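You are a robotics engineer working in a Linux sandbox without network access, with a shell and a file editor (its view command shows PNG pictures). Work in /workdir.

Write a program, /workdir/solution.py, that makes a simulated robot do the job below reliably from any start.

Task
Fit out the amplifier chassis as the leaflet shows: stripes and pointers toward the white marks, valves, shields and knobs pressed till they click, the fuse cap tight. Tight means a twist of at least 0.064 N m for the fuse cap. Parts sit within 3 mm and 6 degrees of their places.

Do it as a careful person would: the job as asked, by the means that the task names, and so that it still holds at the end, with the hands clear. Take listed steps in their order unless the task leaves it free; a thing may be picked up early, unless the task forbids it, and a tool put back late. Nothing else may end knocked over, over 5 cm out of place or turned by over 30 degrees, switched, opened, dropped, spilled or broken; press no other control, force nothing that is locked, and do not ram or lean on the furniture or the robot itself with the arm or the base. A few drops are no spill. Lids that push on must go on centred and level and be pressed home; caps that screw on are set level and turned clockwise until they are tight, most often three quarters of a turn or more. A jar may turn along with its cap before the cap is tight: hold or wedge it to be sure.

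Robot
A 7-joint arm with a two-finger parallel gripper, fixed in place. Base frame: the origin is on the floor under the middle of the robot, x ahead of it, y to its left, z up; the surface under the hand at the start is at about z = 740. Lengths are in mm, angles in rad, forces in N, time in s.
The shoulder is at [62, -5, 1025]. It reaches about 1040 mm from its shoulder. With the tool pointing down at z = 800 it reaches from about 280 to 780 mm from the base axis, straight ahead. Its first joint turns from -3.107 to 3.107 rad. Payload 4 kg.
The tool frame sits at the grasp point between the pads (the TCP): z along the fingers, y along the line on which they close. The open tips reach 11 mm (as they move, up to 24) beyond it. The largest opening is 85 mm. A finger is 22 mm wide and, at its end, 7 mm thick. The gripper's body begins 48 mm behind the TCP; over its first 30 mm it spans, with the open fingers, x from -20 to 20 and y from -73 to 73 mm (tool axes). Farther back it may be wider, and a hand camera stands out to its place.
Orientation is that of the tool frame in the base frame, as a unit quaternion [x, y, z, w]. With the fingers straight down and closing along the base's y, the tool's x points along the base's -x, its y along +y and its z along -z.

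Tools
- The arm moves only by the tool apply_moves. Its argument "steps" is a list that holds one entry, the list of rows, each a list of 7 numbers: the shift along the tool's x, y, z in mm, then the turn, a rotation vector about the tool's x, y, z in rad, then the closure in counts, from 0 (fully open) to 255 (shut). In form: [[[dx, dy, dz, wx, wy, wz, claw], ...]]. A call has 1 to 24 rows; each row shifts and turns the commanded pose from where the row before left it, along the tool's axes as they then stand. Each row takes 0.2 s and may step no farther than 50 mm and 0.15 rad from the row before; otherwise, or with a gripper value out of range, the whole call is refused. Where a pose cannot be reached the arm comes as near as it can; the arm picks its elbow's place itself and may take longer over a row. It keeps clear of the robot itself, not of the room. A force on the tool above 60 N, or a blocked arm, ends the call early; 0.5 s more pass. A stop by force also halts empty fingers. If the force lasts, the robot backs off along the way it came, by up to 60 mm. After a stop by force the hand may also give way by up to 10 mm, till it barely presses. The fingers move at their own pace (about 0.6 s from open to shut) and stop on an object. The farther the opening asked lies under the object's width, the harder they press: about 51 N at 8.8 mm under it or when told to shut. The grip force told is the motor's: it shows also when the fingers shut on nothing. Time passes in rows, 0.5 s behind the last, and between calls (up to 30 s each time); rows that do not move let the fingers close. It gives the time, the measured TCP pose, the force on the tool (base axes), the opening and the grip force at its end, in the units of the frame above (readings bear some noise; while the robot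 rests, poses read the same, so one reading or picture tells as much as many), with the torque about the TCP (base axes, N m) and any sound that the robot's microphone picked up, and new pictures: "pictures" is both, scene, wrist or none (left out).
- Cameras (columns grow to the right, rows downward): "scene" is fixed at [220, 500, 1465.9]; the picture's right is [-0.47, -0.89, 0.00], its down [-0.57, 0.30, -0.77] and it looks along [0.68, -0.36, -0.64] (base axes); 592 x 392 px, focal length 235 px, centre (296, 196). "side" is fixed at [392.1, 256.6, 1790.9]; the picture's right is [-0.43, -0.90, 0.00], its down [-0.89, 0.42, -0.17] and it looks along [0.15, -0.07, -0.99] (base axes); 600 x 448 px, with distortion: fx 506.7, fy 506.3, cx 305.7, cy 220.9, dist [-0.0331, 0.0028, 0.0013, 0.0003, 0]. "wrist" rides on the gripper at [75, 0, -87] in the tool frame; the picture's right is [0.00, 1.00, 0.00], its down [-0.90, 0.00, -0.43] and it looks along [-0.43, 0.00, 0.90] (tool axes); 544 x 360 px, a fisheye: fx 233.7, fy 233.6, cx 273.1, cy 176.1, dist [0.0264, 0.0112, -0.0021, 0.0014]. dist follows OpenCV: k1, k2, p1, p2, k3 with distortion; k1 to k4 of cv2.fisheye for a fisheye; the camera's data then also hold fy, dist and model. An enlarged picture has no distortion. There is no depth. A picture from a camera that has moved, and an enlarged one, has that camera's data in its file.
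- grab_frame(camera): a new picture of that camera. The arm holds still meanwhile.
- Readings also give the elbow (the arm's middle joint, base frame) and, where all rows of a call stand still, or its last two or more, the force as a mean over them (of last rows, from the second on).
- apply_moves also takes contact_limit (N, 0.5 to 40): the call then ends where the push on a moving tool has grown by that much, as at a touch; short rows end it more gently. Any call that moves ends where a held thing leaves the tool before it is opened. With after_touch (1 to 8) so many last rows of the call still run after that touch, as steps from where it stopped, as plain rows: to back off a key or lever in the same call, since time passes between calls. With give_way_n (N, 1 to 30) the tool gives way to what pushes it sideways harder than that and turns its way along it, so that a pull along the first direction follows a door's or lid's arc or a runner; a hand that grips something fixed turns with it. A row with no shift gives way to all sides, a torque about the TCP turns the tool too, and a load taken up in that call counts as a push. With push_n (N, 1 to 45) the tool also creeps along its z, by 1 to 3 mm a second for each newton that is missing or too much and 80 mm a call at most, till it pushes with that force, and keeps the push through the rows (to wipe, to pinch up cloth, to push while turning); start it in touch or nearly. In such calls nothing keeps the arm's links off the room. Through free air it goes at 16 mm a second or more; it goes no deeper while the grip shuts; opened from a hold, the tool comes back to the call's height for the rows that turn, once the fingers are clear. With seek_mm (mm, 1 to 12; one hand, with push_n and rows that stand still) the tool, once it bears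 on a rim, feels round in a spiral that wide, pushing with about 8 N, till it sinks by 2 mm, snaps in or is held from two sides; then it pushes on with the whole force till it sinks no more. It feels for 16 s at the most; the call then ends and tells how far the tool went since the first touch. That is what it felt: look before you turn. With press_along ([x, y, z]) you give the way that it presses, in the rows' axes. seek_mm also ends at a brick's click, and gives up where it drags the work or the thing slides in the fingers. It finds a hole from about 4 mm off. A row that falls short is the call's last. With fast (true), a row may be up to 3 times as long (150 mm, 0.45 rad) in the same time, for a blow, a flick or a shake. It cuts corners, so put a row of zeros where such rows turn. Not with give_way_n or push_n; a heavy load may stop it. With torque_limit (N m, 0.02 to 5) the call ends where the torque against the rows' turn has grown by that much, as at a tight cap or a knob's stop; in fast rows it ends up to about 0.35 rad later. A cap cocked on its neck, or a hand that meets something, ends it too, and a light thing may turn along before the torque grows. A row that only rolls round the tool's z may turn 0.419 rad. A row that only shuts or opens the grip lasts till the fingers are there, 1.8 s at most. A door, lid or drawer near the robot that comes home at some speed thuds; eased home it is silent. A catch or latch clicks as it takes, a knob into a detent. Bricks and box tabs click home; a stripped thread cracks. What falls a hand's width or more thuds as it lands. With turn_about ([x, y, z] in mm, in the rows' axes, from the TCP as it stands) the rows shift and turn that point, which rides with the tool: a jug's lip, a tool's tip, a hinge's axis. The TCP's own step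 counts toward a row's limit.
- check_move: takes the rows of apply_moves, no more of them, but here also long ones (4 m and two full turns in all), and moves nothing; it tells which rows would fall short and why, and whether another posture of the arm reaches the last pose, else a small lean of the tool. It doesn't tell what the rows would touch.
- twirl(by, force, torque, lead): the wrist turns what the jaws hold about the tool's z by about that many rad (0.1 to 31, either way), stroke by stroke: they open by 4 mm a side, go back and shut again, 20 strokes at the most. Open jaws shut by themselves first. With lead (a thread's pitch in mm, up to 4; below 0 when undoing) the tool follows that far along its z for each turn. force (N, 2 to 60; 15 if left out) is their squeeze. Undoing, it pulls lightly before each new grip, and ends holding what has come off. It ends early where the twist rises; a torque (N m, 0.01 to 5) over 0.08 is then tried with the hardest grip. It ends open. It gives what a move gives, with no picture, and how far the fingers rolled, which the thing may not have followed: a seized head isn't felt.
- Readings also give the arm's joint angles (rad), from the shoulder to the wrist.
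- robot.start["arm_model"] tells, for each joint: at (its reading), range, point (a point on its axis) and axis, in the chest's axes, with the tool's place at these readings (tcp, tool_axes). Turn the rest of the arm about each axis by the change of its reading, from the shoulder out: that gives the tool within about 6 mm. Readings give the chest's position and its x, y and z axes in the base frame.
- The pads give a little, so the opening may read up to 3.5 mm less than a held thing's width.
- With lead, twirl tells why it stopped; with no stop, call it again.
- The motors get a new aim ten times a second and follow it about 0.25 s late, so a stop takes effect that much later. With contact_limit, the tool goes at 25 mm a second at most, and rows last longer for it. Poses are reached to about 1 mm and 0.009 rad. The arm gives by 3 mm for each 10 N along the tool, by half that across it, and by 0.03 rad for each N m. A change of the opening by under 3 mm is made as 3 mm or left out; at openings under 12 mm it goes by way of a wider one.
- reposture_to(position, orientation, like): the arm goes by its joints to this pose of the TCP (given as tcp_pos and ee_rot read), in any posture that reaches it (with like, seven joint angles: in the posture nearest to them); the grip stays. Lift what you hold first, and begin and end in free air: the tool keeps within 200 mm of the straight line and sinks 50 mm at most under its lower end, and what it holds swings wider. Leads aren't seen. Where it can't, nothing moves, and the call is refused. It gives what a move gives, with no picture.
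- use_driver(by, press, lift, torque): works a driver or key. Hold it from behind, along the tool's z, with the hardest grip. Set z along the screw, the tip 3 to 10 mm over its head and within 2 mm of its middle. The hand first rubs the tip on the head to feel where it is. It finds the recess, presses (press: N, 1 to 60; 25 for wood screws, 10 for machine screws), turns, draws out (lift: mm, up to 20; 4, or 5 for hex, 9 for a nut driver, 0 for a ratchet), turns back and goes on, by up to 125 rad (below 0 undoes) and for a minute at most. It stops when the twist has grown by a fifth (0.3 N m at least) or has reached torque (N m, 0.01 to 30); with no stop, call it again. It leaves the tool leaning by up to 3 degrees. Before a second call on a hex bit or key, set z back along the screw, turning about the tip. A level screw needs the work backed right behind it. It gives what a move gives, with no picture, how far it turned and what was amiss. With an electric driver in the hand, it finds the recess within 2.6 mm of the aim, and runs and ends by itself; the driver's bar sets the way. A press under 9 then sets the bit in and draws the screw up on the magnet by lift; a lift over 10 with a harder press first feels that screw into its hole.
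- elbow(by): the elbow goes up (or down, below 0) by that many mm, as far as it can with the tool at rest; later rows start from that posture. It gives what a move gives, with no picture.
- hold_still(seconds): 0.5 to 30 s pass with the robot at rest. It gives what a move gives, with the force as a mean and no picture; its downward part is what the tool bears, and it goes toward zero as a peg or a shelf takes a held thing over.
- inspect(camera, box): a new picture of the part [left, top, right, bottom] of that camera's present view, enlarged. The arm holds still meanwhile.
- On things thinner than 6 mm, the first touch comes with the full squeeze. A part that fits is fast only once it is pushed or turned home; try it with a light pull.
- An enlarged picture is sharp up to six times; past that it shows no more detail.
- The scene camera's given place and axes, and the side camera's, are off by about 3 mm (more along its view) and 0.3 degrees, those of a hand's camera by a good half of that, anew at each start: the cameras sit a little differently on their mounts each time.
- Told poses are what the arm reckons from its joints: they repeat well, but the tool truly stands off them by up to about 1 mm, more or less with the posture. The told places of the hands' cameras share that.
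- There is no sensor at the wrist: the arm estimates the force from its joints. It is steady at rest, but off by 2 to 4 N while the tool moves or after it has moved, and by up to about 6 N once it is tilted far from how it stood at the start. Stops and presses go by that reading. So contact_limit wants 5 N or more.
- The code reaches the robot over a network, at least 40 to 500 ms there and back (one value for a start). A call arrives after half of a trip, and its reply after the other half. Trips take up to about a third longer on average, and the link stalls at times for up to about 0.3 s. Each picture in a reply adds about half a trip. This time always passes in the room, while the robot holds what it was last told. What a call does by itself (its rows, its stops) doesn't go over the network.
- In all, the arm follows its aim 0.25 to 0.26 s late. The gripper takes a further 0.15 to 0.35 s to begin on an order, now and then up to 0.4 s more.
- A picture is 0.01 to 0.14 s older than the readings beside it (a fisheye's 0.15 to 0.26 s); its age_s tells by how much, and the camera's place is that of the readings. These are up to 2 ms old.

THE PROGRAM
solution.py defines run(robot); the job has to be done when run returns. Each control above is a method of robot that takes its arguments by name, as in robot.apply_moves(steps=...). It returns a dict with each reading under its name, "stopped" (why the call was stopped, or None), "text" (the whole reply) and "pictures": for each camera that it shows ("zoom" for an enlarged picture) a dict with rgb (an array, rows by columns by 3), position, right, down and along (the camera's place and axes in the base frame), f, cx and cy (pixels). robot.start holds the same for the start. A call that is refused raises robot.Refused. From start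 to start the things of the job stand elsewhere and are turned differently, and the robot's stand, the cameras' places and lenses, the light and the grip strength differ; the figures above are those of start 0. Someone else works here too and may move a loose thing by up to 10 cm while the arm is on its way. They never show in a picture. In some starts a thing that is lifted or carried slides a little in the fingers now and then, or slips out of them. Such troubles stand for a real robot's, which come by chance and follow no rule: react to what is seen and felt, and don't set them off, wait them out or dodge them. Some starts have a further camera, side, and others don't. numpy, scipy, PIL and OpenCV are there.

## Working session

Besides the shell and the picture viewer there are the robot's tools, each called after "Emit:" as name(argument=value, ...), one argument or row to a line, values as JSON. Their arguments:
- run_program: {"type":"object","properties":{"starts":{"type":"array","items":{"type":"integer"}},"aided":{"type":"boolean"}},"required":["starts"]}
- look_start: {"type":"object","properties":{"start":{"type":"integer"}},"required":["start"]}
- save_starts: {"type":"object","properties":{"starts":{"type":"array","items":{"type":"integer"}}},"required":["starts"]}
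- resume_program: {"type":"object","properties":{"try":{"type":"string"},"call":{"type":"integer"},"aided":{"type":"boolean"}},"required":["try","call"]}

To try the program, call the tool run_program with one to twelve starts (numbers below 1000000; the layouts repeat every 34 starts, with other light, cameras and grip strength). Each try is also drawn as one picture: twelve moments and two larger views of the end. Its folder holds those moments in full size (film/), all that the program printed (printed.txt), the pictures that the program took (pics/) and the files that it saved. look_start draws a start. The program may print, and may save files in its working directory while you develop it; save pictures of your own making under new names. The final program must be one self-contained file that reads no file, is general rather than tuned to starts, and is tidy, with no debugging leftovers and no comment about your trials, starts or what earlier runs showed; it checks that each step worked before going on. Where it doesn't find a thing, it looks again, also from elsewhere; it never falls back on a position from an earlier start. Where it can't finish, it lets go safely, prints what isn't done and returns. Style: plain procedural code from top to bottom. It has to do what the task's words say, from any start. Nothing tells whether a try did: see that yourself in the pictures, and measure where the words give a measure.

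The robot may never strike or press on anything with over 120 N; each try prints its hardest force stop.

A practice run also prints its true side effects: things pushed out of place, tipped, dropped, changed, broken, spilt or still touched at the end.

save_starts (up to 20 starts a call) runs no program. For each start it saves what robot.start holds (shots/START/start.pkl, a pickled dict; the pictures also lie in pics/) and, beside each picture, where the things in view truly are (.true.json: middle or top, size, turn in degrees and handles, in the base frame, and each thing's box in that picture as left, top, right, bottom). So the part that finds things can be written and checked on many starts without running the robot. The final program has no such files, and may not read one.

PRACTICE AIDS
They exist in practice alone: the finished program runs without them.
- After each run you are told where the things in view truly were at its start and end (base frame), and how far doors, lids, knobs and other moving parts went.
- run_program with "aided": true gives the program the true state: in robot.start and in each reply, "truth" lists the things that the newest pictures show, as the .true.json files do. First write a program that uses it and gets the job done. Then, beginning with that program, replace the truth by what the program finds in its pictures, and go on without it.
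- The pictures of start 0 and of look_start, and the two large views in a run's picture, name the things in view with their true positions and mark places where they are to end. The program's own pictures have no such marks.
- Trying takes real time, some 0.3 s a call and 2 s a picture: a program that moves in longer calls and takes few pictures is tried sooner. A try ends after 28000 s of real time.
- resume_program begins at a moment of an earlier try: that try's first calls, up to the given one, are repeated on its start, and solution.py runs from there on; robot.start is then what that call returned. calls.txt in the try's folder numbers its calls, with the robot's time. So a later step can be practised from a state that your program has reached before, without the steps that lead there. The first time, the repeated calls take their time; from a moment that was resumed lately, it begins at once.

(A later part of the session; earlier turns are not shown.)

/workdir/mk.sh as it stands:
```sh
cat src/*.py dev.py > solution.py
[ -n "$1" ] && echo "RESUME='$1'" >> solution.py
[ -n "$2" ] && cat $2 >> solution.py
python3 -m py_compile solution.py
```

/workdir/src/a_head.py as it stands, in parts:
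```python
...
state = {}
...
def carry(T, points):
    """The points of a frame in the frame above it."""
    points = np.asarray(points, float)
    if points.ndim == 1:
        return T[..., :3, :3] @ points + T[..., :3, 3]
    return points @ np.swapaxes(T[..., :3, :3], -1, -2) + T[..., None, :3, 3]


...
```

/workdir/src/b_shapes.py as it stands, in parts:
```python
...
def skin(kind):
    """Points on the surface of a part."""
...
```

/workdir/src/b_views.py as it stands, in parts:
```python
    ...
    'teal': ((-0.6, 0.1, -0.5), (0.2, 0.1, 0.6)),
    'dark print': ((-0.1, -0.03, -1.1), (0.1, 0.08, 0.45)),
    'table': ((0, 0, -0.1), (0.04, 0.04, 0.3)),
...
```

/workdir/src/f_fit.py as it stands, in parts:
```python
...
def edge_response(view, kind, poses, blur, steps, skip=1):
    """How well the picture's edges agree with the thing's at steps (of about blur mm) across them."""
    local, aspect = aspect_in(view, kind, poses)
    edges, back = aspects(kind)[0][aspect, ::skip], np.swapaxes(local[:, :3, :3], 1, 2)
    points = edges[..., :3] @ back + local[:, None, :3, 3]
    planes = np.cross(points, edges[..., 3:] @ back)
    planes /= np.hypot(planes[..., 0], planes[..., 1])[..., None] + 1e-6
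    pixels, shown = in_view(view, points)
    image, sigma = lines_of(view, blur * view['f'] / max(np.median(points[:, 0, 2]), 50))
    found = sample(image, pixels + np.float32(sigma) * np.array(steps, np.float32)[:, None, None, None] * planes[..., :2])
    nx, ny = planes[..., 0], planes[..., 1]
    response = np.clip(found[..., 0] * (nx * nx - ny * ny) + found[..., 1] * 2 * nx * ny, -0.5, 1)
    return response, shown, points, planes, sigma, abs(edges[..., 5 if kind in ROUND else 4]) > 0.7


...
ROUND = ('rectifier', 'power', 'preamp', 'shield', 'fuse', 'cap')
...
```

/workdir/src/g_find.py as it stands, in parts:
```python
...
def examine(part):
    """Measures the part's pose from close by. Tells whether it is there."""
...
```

```bash
cd /workdir && cat src/i_work.py
```

```text
# ---------------------------------------------------------------- handling the parts

def widest_opening(tool, width, solids):
    """How far the fingers can open around a part of that width."""
    openings = np.minimum(width + np.array([12, 9, 7, 5]), 85)
    return next((opening for opening in openings if hand_room(tool[None], opening, solids)[0] > 2), openings[-1])


def reach_for(part, hold, width):
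    """Brings the open fingers round the part, after a last look at it."""
    kind, tool = part['kind'], part['pose'] @ hold
    set_fingers(widest_opening(tool, width, scene_solids(part)))
    go_near(tool, -tool[:3, 2], 40)
    seen = still_there(part, [snap(centre_of(part), LENGTH[kind] + 60)], 0.5 * LIKELY[kind])
    if seen is None:
        lose(part, centre_of(part))
        raise Trouble('the %s is no longer where it was' % kind)
    tool = shifted(tool, (carry(seen, middle_of(kind)) - centre_of(part)) * (0.6, 0.6, 0))
    move(tool @ pose(-8 * Z), step=10, contact_limit=9)
    if state['reply']['stopped'] or not settle(tool):
        withdraw(-tool[:3, 2], 40)
        lose(part, centre_of(part))
        raise Trouble('the hand met something on its way to the %s' % kind)


def pick(part, grasp):
    table = grasps(part['kind'])
    hold, width = table['tool'][grasp], table['width'][grasp[1]]
    reach_for(part, hold, width)
    opening = state['opening']
    gripped = set_fingers(0)['gripper_width']
    note('gripped', part['kind'], gripped, width)
    if not width - 3.6 < gripped < width + 3:
        set_fingers(opening)
        withdraw(-state['tool'][:3, 2], 40)
        lose(part, centre_of(part))
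        raise Trouble('the fingers did not close on the %s as planned' % part['kind'])
    state.update({'held': part, 'grip': inverse(hold), 'hold width': width})
    withdraw(Z, 40)


def measure_grip():
    """Looks at how the part sits between the fingers."""
    kind, place = state['held']['kind'], state['tool'] @ state['grip']
    views = [snap(carry(place, middle_of(kind)), LENGTH[kind] + 40)]
    cover(views, [])
    tool, pads = views[0]['tool'], (tip_reach(state['hold width']) - 8) * Z
    freedom = freedom_of((1.5, 0.3, 1.5), (0.004, 0.04, 0.004), tool[:3, :3])
    best = refine(kind, (tool @ state['grip'])[None], views, [1.5, 1, 1, 0.7, 0.5, 0.4, 0.4], freedom)
    x, z, swing = grid(np.arange(-12, 13, 3), np.arange(-9, 25, 3), np.arange(-40, 41, 8) * DEG).T
    seeds = tool @ pose(pads + np.c_[x, 0 * x, z], spin(swing, Y)) @ pose(-pads) @ state['grip']
    best = np.r_[best, sift(kind, seeds, views, 1.5, 0.4, 40, freedom)[:1]]
    merit = merit_of(kind, best, views, 0.4) * (1.2, 1)
    grip = inverse(tool) @ best[np.argmax(merit)]
    note('grip', kind, merit, inverse(state['grip']) @ grip, best[np.argmax(merit)], views)
    if merit.max() > 0.5 * LIKELY[kind]:
        state['grip'] = grip


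def foot_height(place):
    return ((state['tool'] @ state['grip'])[:3, 3] - place[:3, 3])[2]


def press(force, rows=8, **options):
    """Pushes straight down with that force."""
    return send([[0] * 6] * rows, push_n=force, press_along=(-state['tool'][2, :3]).tolist(), **options)


def press_till_click():
    """Pushes down, harder and harder, till something clicks; then eases off. Tells whether it clicked."""
    for force in (28, 45):
        if 'snap' not in state['heard']:
            press(force)
    for _ in range(3):
        if 'snap' not in state['heard'] and state['reply']['ft_force'][2] < 50:
            move(shifted(state['tool'], -2 * Z))
    note('pressed', state['heard'], state['reply']['ft_force'])
    press(2)
    return 'snap' in state['heard']


def let_go(place):
    """Opens the fingers, leaves the part at that place, and backs away."""
    part = state['held']
    set_fingers(widest_opening(state['tool'], state['hold width'], scene_solids()))
    part['pose'], state['held'] = place, None
    withdraw(-state['tool'][:3, 2], 40)


def tool_for(place, rolls_freely):
    """The tool pose that brings the held part to the place, turned as little as may be."""
    if rolls_freely:
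        off = place[:3, :3].T @ (state['tool'] @ state['grip'])[:3, :3]
        place = place @ pose(axes=spin(np.arctan2(off[1, 0] - off[0, 1], off[0, 0] + off[1, 1])))
    tool = place @ inverse(state['grip'])
    if hand_room(tool[None], state['hold width'], scene_solids())[0] < -1 or joints_like(tool, joints_now())[1][0] < 0:
        raise Trouble('the %s has shifted too far in the fingers' % state['held']['kind'])
    return tool


def put_down(place):
    part = state['held']
    go_near(place @ inverse(state['grip']), Z, 30)
    measure_grip()
    tool = tool_for(place, False)
    move(shifted(tool, 8 * Z), step=10, contact_limit=9)
    move(shifted(tool, -4 * Z), step=1.5, contact_limit=5)
    check_hold()
    note('put down', foot_height(place))
    let_go(state['tool'] @ state['grip'])
    if not examine(part):
        raise Trouble('the %s did not stay where it was put' % part['kind'])


def sight_chassis(seat):
    """Checks on the chassis from where the hand is."""
    chassis, part = state['chassis'], state['held']
    views = [snap(carry(chassis['pose'], [0.8 * seat['at'][0], 0.4 * seat['at'][1], 0]), 240)]
    cover(views, scene_solids(chassis)[1:] + solids_of(dict(part, pose=state['tool'] @ state['grip'])))
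    fitted = refine('chassis', chassis['pose'][None], views, [3, 2, 1.4, 1, 0.7, 0.5, 0.5], freedom_of((2, 2, 0.1), (0, 0, 0.01)))
    edges, _, shown = agreement('chassis', fitted, views, 0.7)
    note('chassis', edges, shown, (inverse(chassis['pose']) @ fitted[0])[:3, 3], fitted[0], views)
    if edges[0] > 0.25:
        chassis['pose'] = fitted[0]
    elif shown[0] > 0.15:
        raise Trouble('the chassis is no longer where it was')


def install(seat, place):
    """Takes the held part to its seat and presses it home."""
    part, kind = state['held'], seat['kind']
    go_near(place @ inverse(state['grip']), Z, ENTRY[kind] + 20)
    for attempt in range(3):
        measure_grip()
        sight_chassis(seat)
        place = seat_pose(seat) @ pose(axes=spin((0, 0, 12 * DEG)[attempt] * (kind in ('rectifier', 'power'))))
        tool = tool_for(place, kind not in KEYED)
        move(shifted(tool, (ENTRY[kind] + 12) * Z), step=10, contact_limit=9)
        settle(shifted(tool, (ENTRY[kind] + 5) * Z))
        state['heard'] = ''
        move(shifted(tool, -2 * (kind != 'fuse') * Z), step=4, contact_limit=7)
        note('touched', foot_height(place))
        if foot_height(place) > 3 and 'snap' not in state['heard']:
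            press(10 if kind in ('fuse', 'cap') else 25, 1, seek_mm=4 + 2 * attempt)
            note('sought', foot_height(place), state['reply']['stopped'], state['reply'].get('the tool went since the first touch'))
        check_hold()
        clicked = kind not in ('fuse', 'cap') and (foot_height(place) < 7 or 'snap' in state['heard']) and press_till_click()
        if not clicked:
            press(2)
            measure_grip()
        note('height', foot_height(place))
        if clicked or foot_height(place) < 3:
            let_go(place)
            part['seat'], seat['part'], seat['done'] = seat, part, clicked
            return
        withdraw(Z, ENTRY[kind] + 15)
    raise Trouble('the %s would not go into its seat' % kind)


def press_from_above(seat):
    """Presses a part that sits loosely in its seat with the shut finger tips."""
    part = seat['part']
    tools, merit = (array[0] for array in tip_poses(carry(part['pose'], LENGTH[part['kind']] * Z)[None], 0.0))
    gaps = hand_room(shifted(tools, -3 * Z), 0, scene_solids(part))
    merit = np.where(gaps > 1, merit + 0.2 * gaps + best_joints(tools, scene_solids(), 30)[1], -np.inf)
    if not np.isfinite(merit.max()):
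        return
    tool = tools[np.argmax(merit)]
    set_fingers(0)
    go_near(tool, Z, 30)
    settle(shifted(tool, 6 * Z))
    state['heard'] = ''
    if move(shifted(tool, -3 * Z), step=2, contact_limit=7)['stopped']:
        seat['done'] = press_till_click()
    withdraw(Z, 30)


def tighten(seat):
    """Screws the cap down till it is tight."""
    part, table = seat['part'], grasps('cap')
    wanted = (table['hold'] == 0) & (table['tool'][..., 2, 2] < -0.999)
    merit = grasp_merit('cap', shifted(part['pose'], -4 * Z), scene_solids(part), 30, wanted) + table['worth']
    if not np.isfinite(merit.max()):
        raise Trouble('the cap is out of reach')
    reach_for(part, table['tool'][np.unravel_index(np.argmax(merit), merit.shape)], 18.3)
    rolled = 0.0
    for _ in range(3):
        reply = take_in(state['robot'].twirl(by=14, force=20, torque=0.1, lead=1.5))
        rolled += reply.get('fingers rolled', 0)
        note('twirl', reply.get('fingers rolled'), reply['stopped'], reply.get('heard'))
        if reply['stopped']:
            break
    seat['done'] = 'twist' in str(reply['stopped']) and rolled > 4
    state['opening'] = 30
    withdraw(Z, 40)


def finish(seat):
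    """Completes a part that has been left in its seat."""
    part = seat['part']
    if not examine(part) or np.linalg.norm(part['pose'][:3, 3] - seat_pose(seat)[:3, 3]) > 5 or not stands(part):
        part['seat'] = seat['part'] = None
        raise Trouble('the %s is not in its seat' % part['kind'])
    if part['kind'] == 'fuse':
        seat['done'] = True
    elif part['kind'] == 'cap':
        tighten(seat)
    else:
        press_from_above(seat)
    if not seat['done']:
        part['seat'] = seat['part'] = None
        raise Trouble('the %s did not go home' % part['kind'])


def push_out(part):
    plan = plan_push(part)
    if plan is None:
        raise Trouble('the hand cannot get at the %s' % part['kind'])
    tool, shift = plan
    note('push', shift, tool)
    set_fingers(0)
    go_near(tool, -tool[:3, 2], 40)
    move(tool @ pose(-8 * Z), step=10, contact_limit=9)
    if not state['reply']['stopped'] and settle(tool):
        move(shifted(tool, shift), step=5, contact_limit=14)
        note('pushed', state['reply']['stopped'], state['tool'][:3, 3] - tool[:3, 3])
        move(shifted(state['tool'], -3 * unit(shift)))
    centre = centre_of(part) + 0.8 * (state['tool'][:3, 3] - tool[:3, 3]) * (1, 1, 0)
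    withdraw(-tool[:3, 2], 40)
    lose(part, centre)


def advance(seats):
    """Does the next thing that brings a part nearer to one of these open seats."""
    for seat in seats:
        if seat['part'] is not None:
            return finish(seat)
    kinds = [seat['kind'] for seat in seats]
    for part in state['parts']:
        while part['pose'] is None and (part['hunts'] < 2 or part['kind'] in kinds) and hunt(part):
            pass
    parts = sorted((part for part in located() if part['seat'] is None and part['kind'] in kinds), key=stands)
    if not parts:
        return False
    for part in parts:
        if part['kind'] in ('rectifier', 'power') and stands(part) and not part['marked']:
            read_stripe(part)
    for direct in (True, False):
        for part in parts:
            plan = plan_move(part, [seat for seat in seats if seat['kind'] == part['kind']], direct)
            if plan is not None and (not direct or plan[0] > -1 - part['moves']):
                return carry_out(part, *plan)
    part = min(parts, key=lambda part: part['mishaps'])
    points = carry(part['pose'], skin(part['kind']))
    for other in located():
        if other is not part and other['seat'] is None and not stands(other) and min(distance(points, s).min() for s in solids_of(other)) < 20:
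            plan = plan_move(other, [], False)
            if plan is not None:
                return carry_out(other, *plan)
    state['busy with'] = part
    push_out(part)
    part['mishaps'] += 0.5


def carry_out(part, merit, grasp, place, seat):
    note('plan', part['kind'], merit, grasp, grasps(part['kind'])['tool'][grasp], seat and seat['at'])
    state['busy with'] = part
    part['moves'] += 1
    pick(part, grasp)
    if seat is None:
        put_down(place)
    else:
        install(seat, place)


def free_the_hand():
    """Lays down whatever the hand holds, as gently as it can, and raises the hand."""
    part = state['held']
    if part is not None:
        for spot in free_spots(state['tool'][:3, 3], 3):
            lowest = carry(state['tool'] @ state['grip'], skin(part['kind']))
            options = pose(spot, ROLLS[:, None] @ spin(np.arange(-90, 91, 15) * DEG, X) @ state['tool'][:3, :3]).reshape(-1, 4, 4)
            options = shifted(options, -(carry(options @ state['grip'], skin(part['kind']))[..., 2].min(1) - spot[2])[:, None] * Z)
            tilt = abs((options @ state['grip'])[:, 2, 2])
            merit = best_joints(options, scene_solids(), 40, joints_now())[1] - 6 * np.minimum(tilt, np.sqrt(np.maximum(1 - tilt ** 2, 0)))
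            merit[hand_room(options, min(state['hold width'] + 8, 85), scene_solids()) < 1] = -np.inf
            if np.isfinite(merit.max()):
                try:
                    go_near(options[np.argmax(merit)], Z, 30)
                    break
                except Trouble:
                    pass
    if state['held'] is not None:
        move(shifted(state['tool'], -250 * Z), step=5, contact_limit=7)
        let_go(state['tool'] @ state['grip'])
        lose(part, centre_of(part))
    withdraw(Z, 0)


def begin(robot):
    seats = [dict(kind=kind, at=at, part=None, done=False) for kind, places in (
        ('rectifier', BIG_SOCKETS[2:]), ('power', BIG_SOCKETS[:2]), ('preamp', SMALL_SOCKETS), ('shield', SMALL_SOCKETS),
        ('fuse', [HOLDER]), ('cap', [HOLDER]), ('knob', SHAFTS)) for at in places]
    parts = [dict(kind=seat['kind'], pose=None, seat=None, mishaps=0, moves=0) for seat in seats]
    fixtures = {name: dict(kind=name, pose=None) for name in FIXTURES}
    state.clear()
    state.update(fixtures, robot=robot, seats=seats, parts=parts, things=list(fixtures.values()) + parts, cloths=[], held=None,
                 opening=85, heard='', table=740.0, headroom=290, lens=robot.start['pictures']['wrist'], eye_fix=np.eye(4),
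                 aspects={}, grasps={}, dice=np.random.default_rng(0))
    state['hold width'] = 0
    take_in(robot.start)
    state['shoulder'] = np.array(robot.start['chest position']) + robot.start['arm_model']['point'][0][0] * X
    state['eye'] = inverse(state['tool']) @ camera_pose(state['lens'])


def work():
    for kinds in (('rectifier', 'power'), ('preamp',), ('shield',), ('fuse',), ('cap',), ('knob',)):
        for _ in range(30):
            seats = [seat for seat in state['seats'] if seat['kind'] in kinds and not seat['done']
                     and all(other['done'] for other in state['seats'] if other['at'] == seat['at'] and other['kind'] == UNDER.get(seat['kind']))]
            checkpoint()
            try:
                if not seats or advance(seats) is False:
                    break
            except Trouble as trouble:
                print('Trying again: %s.' % trouble)
                state['busy with']['mishaps'] += 1
                free_the_hand()


UNDER = {'shield': 'preamp', 'cap': 'fuse'}


def run(robot):
    begin(robot)
    try:
        if not restore():
            survey()
        work()
    except (Trouble, robot.Refused) as trouble:
        print('Stopping: %s.' % trouble)
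    free_the_hand()
    for seat in state['seats']:
        if not seat['done']:
            print('Not done: the %s at %s on the chassis.' % (seat['kind'], seat['at']))
```

```bash
cd /workdir && python3 - <<'E'
import re
p='src/f_fit.py'; s=open(p).read()
s=s.replace("abs(edges[..., 5 if kind in ROUND else 4]) > 0.7","abs(edges[..., 5 if kind in ROUND else 3 if kind == 'leaflet' else 4]) > 0.7")
open(p,'w').write(s)
p='src/b_views.py'; s=open(p).read()
s=s.replace("'dark print': ((-0.1, -0.03, -1.1), (0.1, 0.08, 0.45))","'dark print': ((-0.14, -0.06, -1.1), (0.1, 0.08, 0.45))")
open(p,'w').write(s)
p='src/i_work.py'; s=open(p).read()
s=s.replace("            lowest = carry(state['tool'] @ state['grip'], skin(part['kind']))\n","")
s=s.replace("""    part = seat['part']
    if not examine(part) or""","""    part = state['busy with'] = seat['part']
    if not examine(part) or""")
s=s.replace("""    state['hold width'] = 0
""","""    state['hold width'], state['busy with'] = 0, parts[0]
""")
open(p,'w').write(s)
E
sh mk.sh && cat t10.py | head -30
```

```text
exec(open('/workdir/off.py').read())
sets=[(run_views('runs/016_start17',0,4),pose([757.4,225.9,740],spin(-90.5*DEG)))]
for s in range(68,80):
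    L=load(s); sets.append((views_of(L,lambda t:t[0] in('wide','extra')),truth_things(L)['leaflet']['pose']))
for V,T in sets:
    state['grey']=table_grey(V); cover(V,[]); P=refine('leaflet',T[None],V,[4,3,2,1.5,1.5],freedom_of((5,5,1),(0,0,.03)))
    got={}
    for v in V:
        local,a=aspect_in(v,'leaflet',P); sp=aspects('leaflet')[1][a]; px,sh=in_view(v,carry(local,sp[...,:3]).astype(np.float32)); t=sample(tints_of(v),px)
        for k in np.unique(sp[...,3]): got.setdefault(int(k),[]).append(t[sh&(sp[...,3]==k)])
    print(np.array(agreement('leaflet',P,V,1.5)).T[0],[(list(TINTS)[k][:4],np.median(np.vstack(g),0),np.vstack(g).std(0)) for k,g in got.items()])
```

Emit:
run_program(
  starts=[17],
)

```text
start 17: the program ran to its end; ended at 2159 s after 763 calls; force stops 0; side effects: none; picture: runs/017_start17/film.png
truly, at the start (base frame, mm): amplifier chassis middle [588.0, 98.0, 789.0], turned -96.0 degrees; power valve middle [610.0, 342.0, 793.0], turned -90.0 degrees; power valve middle [678.0, 408.0, 793.0], turned -90.0 degrees; rectifier valve middle [678.0, 342.0, 800.0], turned -90.0 degrees; preamp valve middle [610.0, 408.0, 783.0], turned -90.0 degrees; valve shield middle [500.0, -361.0, 754.0], turned -123.0 degrees; preamp valve middle [542.0, 408.0, 783.0], turned -90.0 degrees; valve shield middle [695.0, -218.0, 780.0], turned -90.0 degrees; preamp valve middle [542.0, 342.0, 783.0], turned -90.0 degrees; valve shield middle [539.0, -324.0, 754.0], turned -144.0 degrees; pointer knob middle [654.0, -159.0, 758.0], turned -21.0 degrees; pointer knob middle [605.0, -150.0, 758.0], turned -105.0 degrees; fuse cap middle [561.0, -171.0, 757.0], turned 12.0 degrees; shield board middle [610.0, -185.0, 749.0],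 turned -90.0 degrees
truly, at the end (base frame, mm): amplifier chassis middle [588.0, 98.0, 789.0], turned -96.0 degrees; cartridge fuse middle [530.0, -152.0, 764.0], turned -90.0 degrees; power valve middle [638.0, 156.0, 832.0], turned -96.0 degrees; power valve middle [632.0, 96.0, 832.0], turned -96.0 degrees; rectifier valve middle [623.0, 33.0, 839.0], turned -96.0 degrees; preamp valve middle [556.0, 125.0, 818.0], turned 161.0 degrees; valve shield middle [562.0, 181.0, 819.0], turned -34.0 degrees; preamp valve middle [561.0, 182.0, 818.0], turned -100.0 degrees; valve shield middle [556.0, 126.0, 819.0], turned 179.0 degrees; preamp valve middle [568.0, 237.0, 818.0], turned 167.0 degrees; valve shield middle [568.0, 237.0, 819.0], turned -36.0 degrees; pointer knob middle [546.0, 66.0, 798.0], turned -96.0 degrees; pointer knob middle [540.0, 13.0, 798.0], turned -96.0 degrees; fuse cap middle [561.0, -171.0, 757.0], turned 12.0 degrees; shield board middle [610.0, -185.0, 749.0], turned -90.0 degrees; amplifier leaflet middle [853.0, 225.0, 873.0], turned -91.0 degrees
Not done: the fuse at (143, -35) on the chassis.
Not done: the cap at (143, -35) on the chassis.
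```

```bash
cd /workdir && ls runs/017_start17 | head -5; cut -c1-170 runs/017_start17/log.txt | grep -v checkpoint | head -150
```

```text
calls.txt
cp148.pkl
cp161.pkl
cp230.pkl
cp241.pkl
#0 c9 t21 r22 fixture chassis 0.48 <590.0 98.4 786.0 z(0.00 0.00 1.00) yaw-96.3>
#1 c9 t21 r25 fixture leaflet 0.41 <757.4 226.0 742.6 z(0.00 0.00 1.00) yaw-90.6>
#2 c9 t21 r27 fixture rack 0.28 <614.5 377.1 737.2 z(0.00 0.00 1.00) yaw-90.3>
#3 c9 t21 r30 fixture board 0.40 <612.6 -186.8 737.0 z(0.00 0.00 1.00) yaw-90.3>
#4 c15 t50 r52 calibrated 3 <588.8 99.0 785.2 z(-0.00 0.00 1.00) yaw-96.2> [-0.57 -0.26  1.7 ]
#5 c23 t67 r68 refit chassis [0.42] [-0.84 -0.88 -0.02]
#6 c23 t67 r69 refit rack [0.32] [ 0.41 -2.86  0.39]
#7 c23 t67 r71 candidate rectifier 0.43 [678.08 343.42 800.57]
#8 c32 t93 r91 examine rectifier 0.37 <678.6 343.4 749.9 z(-0.01 -0.00 1.00) yaw-106.7>
#9 c32 t93 r91 candidate rectifier 0.18 [611.52 343.69 800.03]
#10 c32 t93 r91 candidate rectifier 0.16 [678.08 343.43 801.08]
#11 c32 t93 r91 candidate rectifier 0.14 [678.72 408.59 800.72]
#12 c32 t93 r91 candidate rectifier 0.08 [608.88 341.12 801.81]
#13 c32 t93 r91 candidate rectifier 0.06 [673.03 416.9  806.51]
#14 c32 t93 r91 candidate rectifier 0.05 [609.5  425.83 774.75]
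#15 c32 t93 r95 candidate power 0.45 [610.28 343.29 793.1 ]
#16 c38 t113 r113 examine power 0.36 <610.5 343.4 749.1 z(-0.00 -0.00 1.00) yaw0.5>
#17 c38 t113 r113 candidate power 0.37 [678.   409.31 793.46]
#18 c45 t127 r125 examine power 0.28 <678.4 410.0 749.7 z(-0.01 -0.01 1.00) yaw21.8>
#19 c45 t127 r125 candidate power 0.17 [678.2  408.88 796.3 ]
#20 c45 t127 r125 candidate power 0.16 [610.13 343.33 793.55]
#21 c45 t127 r125 candidate power 0.14 [622.46 335.68 780.63]
#22 c45 t127 r125 candidate power 0.12 [674.86 297.22 753.09]
#23 c45 t127 r125 candidate power 0.01 [683.46 258.8  753.58]
#24 c45 t127 r128 candidate preamp 0.23 [542.47 343.21 781.9 ]
#25 c53 t150 r146 examine preamp 0.20 <542.5 343.4 752.1 z(-0.00 0.01 1.00) yaw5.9>
#26 c53 t150 r146 candidate preamp 0.22 [542.54 409.03 781.65]
#27 c62 t170 r163 examine preamp 0.23 <541.8 410.1 813.6 z(-0.00 0.00 -1.00) yaw-179.8>
#28 c62 t170 r163 candidate preamp 0.19 [610.44 409.12 781.97]
#29 c72 t193 r183 examine preamp 0.20 <610.0 410.6 813.8 z(0.00 -0.01 -1.00) yaw-178.4>
#30 c72 t193 r183 candidate preamp 0.14 [542.39 343.18 782.12]
#31 c72 t193 r183 candidate preamp 0.12 [555.08 450.43 748.29]
#32 c72 t193 r183 candidate preamp 0.11 [635.73 292.51 753.24]
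#33 c72 t193 r183 candidate preamp 0.10 [738.   333.16 752.58]
#34 c72 t193 r183 candidate preamp 0.10 [580.88 450.97 750.74]
#35 c72 t193 r183 candidate preamp 0.08 [635.   451.26 752.72]
#36 c80 t214 r202 refit chassis [0.34] [ 1.89  1.96 -0.12]
#37 c80 t214 r203 refit board [0.47] [-1.9   0.14  0.48]
#38 c80 t214 r204 candidate cap 0.34 [ 562.44 -170.13  755.3 ]
#39 c86 t230 r219 examine cap 0.41 <561.8 -170.6 746.5 z(-0.00 -0.01 1.00) yaw5.7>
#40 c86 t230 r219 candidate cap 0.08 [ 510.55 -240.45  747.01]
#41 c86 t230 r219 candidate cap 0.08 [ 692.26 -213.99  754.73]
#42 c86 t230 r219 candidate cap 0.07 [ 681.1  -239.29  750.9 ]
#43 c86 t230 r222 candidate knob 0.26 [ 609.23 -150.4   756.68]
#44 c93 t250 r239 examine knob 0.39 <609.1 -150.1 747.2 z(-0.00 -0.00 1.00) yaw-105.0>
#45 c93 t250 r239 candidate knob 0.24 [ 657.08 -155.23  756.31]
#46 c101 t267 r255 examine knob 0.41 <656.1 -155.1 747.3 z(-0.02 -0.01 1.00) yaw-20.9>
#47 c101 t267 r255 candidate knob 0.13 [ 533.   -153.74  759.06]
#48 c101 t267 r255 candidate knob 0.09 [792.61  20.51 745.57]
#49 c101 t267 r255 candidate knob 0.04 [867.93   6.93 752.05]
#50 c101 t267 r259 candidate shield 0.42 [ 501.22 -360.56  751.75]
#51 c108 t289 r277 examine shield 0.66 <473.6 -343.3 753.3 z(0.84 -0.54 0.00) yaw35.4>
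#52 c108 t289 r277 candidate shield 0.40 [ 541.16 -323.61  752.03]
#53 c115 t306 r293 examine shield 0.56 <521.6 -297.3 753.3 z(0.58 -0.81 -0.00) yaw37.2>
#54 c115 t306 r293 candidate shield 0.35 [ 696.16 -217.52  778.61]
#55 c125 t330 r315 examine shield 0.36 <696.3 -217.3 747.7 z(-0.00 0.01 1.00) yaw-10.4>
#56 c125 t330 r315 candidate shield 0.20 [ 735.08 -173.28  753.35]
#57 c125 t330 r315 candidate shield 0.12 [466.42 -23.81 752.1 ]
#58 c125 t330 r315 candidate shield 0.10 [729.82  62.62 751.33]
#59 c125 t330 r317 candidate fuse 0.29 [506.55  66.59 787.53]
#60 c131 t350 r334 examine fuse 0.13 <499.7 70.1 778.3 z(0.63 -0.35 0.69) yaw1.2>
#61 c138 t369 r352 examine fuse 0.11 <524.7 70.5 783.3 z(-0.96 -0.23 0.17) yaw23.7>
#62 c148 t393 r374 examine fuse 0.19 <506.3 70.4 790.9 z(0.91 -0.04 -0.42) yaw160.2>
#63 c148 t393 r374 candidate fuse 0.24 [489.96  22.06 741.54]
#64 c148 t393 r374 candidate fuse 0.22 [616.54  34.27 800.19]
#65 c148 t393 r374 candidate fuse 0.19 [585.06  27.35 787.82]
#66 c148 t393 r374 candidate fuse 0.11 [ 531.92 -151.38  761.83]
#68 c148 t393 r374 stripe [0.78 0.   0.64] [ 0.7  -0.53  0.71]
#69 c153 t405 r384 stripe [0.   0.   0.   1.98] [ 0.78 -0.64  0.61  0.86]
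#70 c153 t405 r384 stripe [0.94 0.   0.  ] [ 0.68  0.09 -0.74]
#71 c155 t408 r387 stripe [0.94 0.   0.   1.91] [ 0.68  0.09 -0.74  0.9 ]
#72 c155 t408 r387 stripe [0.   0.98 2.45] [-0.57  0.71  0.91]
#73 c155 t408 r388 plan rectifier 1.84 (np.int64(9), np.int64(8)) <-3.9 -3.9 79.1 z(0.18 0.18 -0.97) yaw45.0> (61, 42)
#74 c160 t421 r399 still there rectifier 0.05 3.33 <678.7 340.1 750.0 z(0.01 0.02 1.00) yaw-95.0>
Trying again: the rectifier is no longer where it was.
#77 c173 t448 r423 refit rack [0.33] [0.3  0.77 0.14]
#78 c173 t448 r424 still there power 0.31 1.33 <610.6 343.6 750.1 z(-0.00 0.00 1.00) yaw-92.5>
#79 c173 t448 r425 still there power 0.26 0.77 <679.1 409.8 749.6 z(-0.02 -0.00 1.00) yaw-90.4>
#80 c173 t448 r426 still there preamp 0.16 0.57 <609.8 410.1 813.7 z(0.01 -0.01 -1.00) yaw-178.2>
#81 c173 t448 r427 candidate rectifier 0.54 [678.25 343.91 800.8 ]
#82 c183 t476 r450 examine rectifier 0.39 <678.6 343.7 749.2 z(-0.01 0.00 1.00) yaw18.5>
#83 c183 t476 r450 candidate rectifier 0.27 [678.68 343.52 806.2 ]
#84 c183 t476 r450 candidate rectifier 0.07 [696.09 365.88 784.08]
#85 c183 t476 r450 candidate rectifier 0.07 [653.64 329.68 777.24]
#86 c183 t476 r450 candidate rectifier 0.03 [579.58 445.83 809.1 ]
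#87 c183 t476 r450 stripe [0.81 0.86 0.  ] [ 0.68  0.73 -0.57]
#88 c183 t476 r451 plan rectifier 1.71 (np.int64(9), np.int64(16)) <-3.9 -3.9 79.1 z(0.18 0.18 -0.97) yaw-135.0> (61, 42)
#89 c188 t486 r460 still there rectifier 0.19 1.26 <677.6 343.7 749.4 z(0.01 -0.01 1.00) yaw-91.3>
#90 c193 t496 r468 gripped rectifier 37.70 38.40
#91 c197 t503 r481 grip rectifier [0.25 0.22] <-0.1 -0.4 0.4 z(0.01 0.01 1.00) yaw-0.0> <624.8 32.9 825.4 z(0.00 -0.01 1.00) yaw-96.3>
#92 c198 t503 r483 chassis [0.68] [0.62] [-0.87 -0.89  0.01] <589.0 98.8 785.0 z(-0.00 0.00 1.00) yaw-96.2>
#93 c203 t510 r493 touched 11.13
#94 c204 t528 r524 sought 5.39 None [6.5, -8.3, -5.2]
#95 c209 t536 r539 pressed  [0.4, -4.9, 39.3]
#96 c212 t541 r549 grip rectifier [0.06 0.2 ] <10.5 10.7 15.5 z(-0.26 -0.25 0.93) yaw-2.0> <638.0 10.8 792.9 z(-0.18 0.29 0.94) yaw-102.9>
#97 c212 t541 r549 height 7.93
#98 c214 t543 r554 grip rectifier [0.25 0.23] <-0.1 0.4 0.3 z(-0.00 -0.00 1.00) yaw0.0> <634.6 11.1 860.3 z(-0.17 0.29 0.94) yaw-102.2>
#99 c215 t543 r556 chassis [0.69] [0.64] [ 0.28 -0.1  -0.  ] <588.9 98.5 785.0 z(-0.00 0.00 1.00) yaw-96.2>
#100 c220 t553 r569 touched 1.65
#101 c223 t558 r579 STOP apply_moves stopped in row 1: the arm was blocked (hand on something outside); the commanded pose is n
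#102 c225 t562 r583 pressed  [-3.8, 0.3, 7.2]
#103 c228 t566 r593 grip rectifier [0.05 0.13] <5.3 5.3 -19.8 z(-0.31 -0.31 0.90) yaw-3.0> <650.8 10.4 738.3 z(-0.31 0.37 0.88) yaw-100.9>
#104 c228 t566 r593 height -46.72
#106 c240 t591 r618 examine rectifier 0.03 <621.2 32.1 761.6 z(0.05 0.03 1.00) yaw-107.1>
Trying again: the rectifier is not in its seat.
#109 c250 t617 r643 refit chassis [0.67] [-0.41 -0.17  0.35]
#110 c250 t617 r644 refit board [0.35] [ 1.33 -2.05  0.17]
#111 c250 t617 r645 still there fuse 0.07 1.17 <505.6 70.5 791.5 z(0.92 -0.04 -0.40) yaw159.7>
#112 c250 t617 r646 candidate rectifier 0.43 [703.23 -74.34 757.31]
#113 c260 t644 r670 examine rectifier 0.46 <697.7 -126.0 758.0 z(0.11 0.99 -0.01) yaw-6.7>
#114 c260 t644 r670 candidate rectifier 0.20 [ 694.56 -133.67  759.96]
#115 c260 t644 r670 candidate rectifier 0.13 [ 659.72 -107.83  776.16]
#116 c260 t644 r670 candidate rectifier 0.10 [ 673.02 -102.35  781.07]
#117 c260 t644 r670 candidate rectifier 0.00 [680.34 343.25 796.37]
#118 c260 t644 r673 plan power 2.33 (np.int64(0), np.int64(4)) <0.0 0.0 67.9 z(0.00 0.00 -1.00) yaw90.0> (-63, 42)
#119 c264 t654 r681 still there power 0.35 0.89 <610.6 343.2 748.3 z(-0.00 0.00 1.00) yaw-93.1>
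#120 c269 t663 r688 gripped power 28.80 28.60
#121 c274 t672 r702 grip power [0.46 0.36] <-0.1 0.3 -1.0 z(0.00 -0.03 1.00) yaw0.0> <637.3 157.2 824.3 z(-0.03 -0.00 1.00) yaw-96.3>
#122 c275 t672 r704 chassis [0.52] [0.45] [-0.8   0.15 -0.01] <589.0 99.7 785.4 z(-0.00 0.00 1.00) yaw-96.3>
#123 c280 t680 r715 touched 10.36
#124 c281 t684 r721 sought 1.95 stopped in row 1: it sank and bears again, or is held from two sides; the commanded pose i [1.2, -0.7, -8.7]
#125 c281 t684 r721 pressed snap [-0.7, 0.9, 1.7]
#126 c282 t687 r725 height 1.95
#128 c284 t690 r731 plan power 2.19 (np.int64(13), np.int64(17)) <1.5 -5.6 75.0 z(-0.07 0.25 -0.97) yaw105.0> (-2, 42)
#129 c288 t698 r737 still there power 0.46 2.21 <676.5 409.1 749.8 z(0.01 -0.00 1.00) yaw-89.8>
#130 c293 t706 r744 gripped power 28.00 28.60
#131 c297 t713 r753 grip power [0.41 0.39] <-1.0 1.9 -0.9 z(0.03 -0.09 1.00) yaw0.1> <632.7 98.2 834.3 z(-0.09 -0.02 1.00) yaw-96.1>
#132 c298 t713 r755 chassis [0.48] [0.33] [-0.19  0.57 -0.  ] <589.6 99.9 785.4 z(-0.00 0.00 1.00) yaw-96.2>
#133 c302 t720 r765 touched 7.27
#134 c303 t738 r796 sought 4.38 None [1.2, 0.4, -2.2]
#135 c308 t746 r811 pressed  [-12.7, -1.1, 50.3]
#136 c311 t750 r823 grip power [0.44 0.47] <3.2 -11.0 -5.9 z(-0.07 0.26 0.96) yaw0.5> <626.6 96.7 779.9 z(0.24 0.04 0.97) yaw-94.5>
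#137 c311 t750 r823 height -4.97
#139 c319 t769 r842 examine power 0.29 <629.5 96.8 790.6 z(0.21 0.03 0.98) yaw-17.1>
Trying again: the power is not in its seat.
#142 c320 t772 r843 stripe [0.   2.76 0.  ] [ 0.21  0.88 -0.55]
#143 c320 t772 r845 plan power 2.15 (np.int64(4), np.int64(4)) <0.0 0.0 67.9 z(0.00 0.00 -1.00) yaw150.0> (-2, 42)
#144 c323 t776 r850 still there power 0.36 2.28 <629.4 96.9 790.5 z(0.19 0.01 0.98) yaw-97.5>
#145 c328 t785 r857 gripped power 28.00 28.60
#146 c331 t789 r865 grip power [0.37 0.37] <-0.5 0.6 0.6 z(0.05 -0.03 1.00) yaw0.0> <631.9 98.3 825.0 z(-0.03 -0.04 1.00) yaw-96.3>
#147 c332 t789 r867 chassis [0.58] [0.44] [ 0.58 -0.58 -0.02] <588.9 99.3 785.4 z(-0.00 0.00 1.00) yaw-96.2>
#148 c337 t797 r879 touched 9.33
#149 c338 t801 r886 sought 2.16 stopped in row 1: it sank and bears again, or is held from two sides; the commanded pose i [1.1, -0.8, -8.1]
#150 c338 t801 r886 pressed snap [-2.1, 1.4, 1.3]
#151 c339 t804 r890 height 2.16
#153 c341 t807 r896 plan rectifier 2.66 (np.int64(12), np.int64(190)) <-0.0 -18.5 30.8 z(0.00 0.87 -0.50) yaw90.0> None
#154 c346 t817 r904 still there rectifier 0.27 1.16 <697.4 -126.3 759.0 z(0.12 0.99 -0.02) yaw-7.1>
#155 c351 t824 r910 gripped rectifier 31.20 31.40
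#156 c354 t827 r915 REFUSED reposture_to it found no way there; nothing moved
Trying again: no free way for the arm.
```

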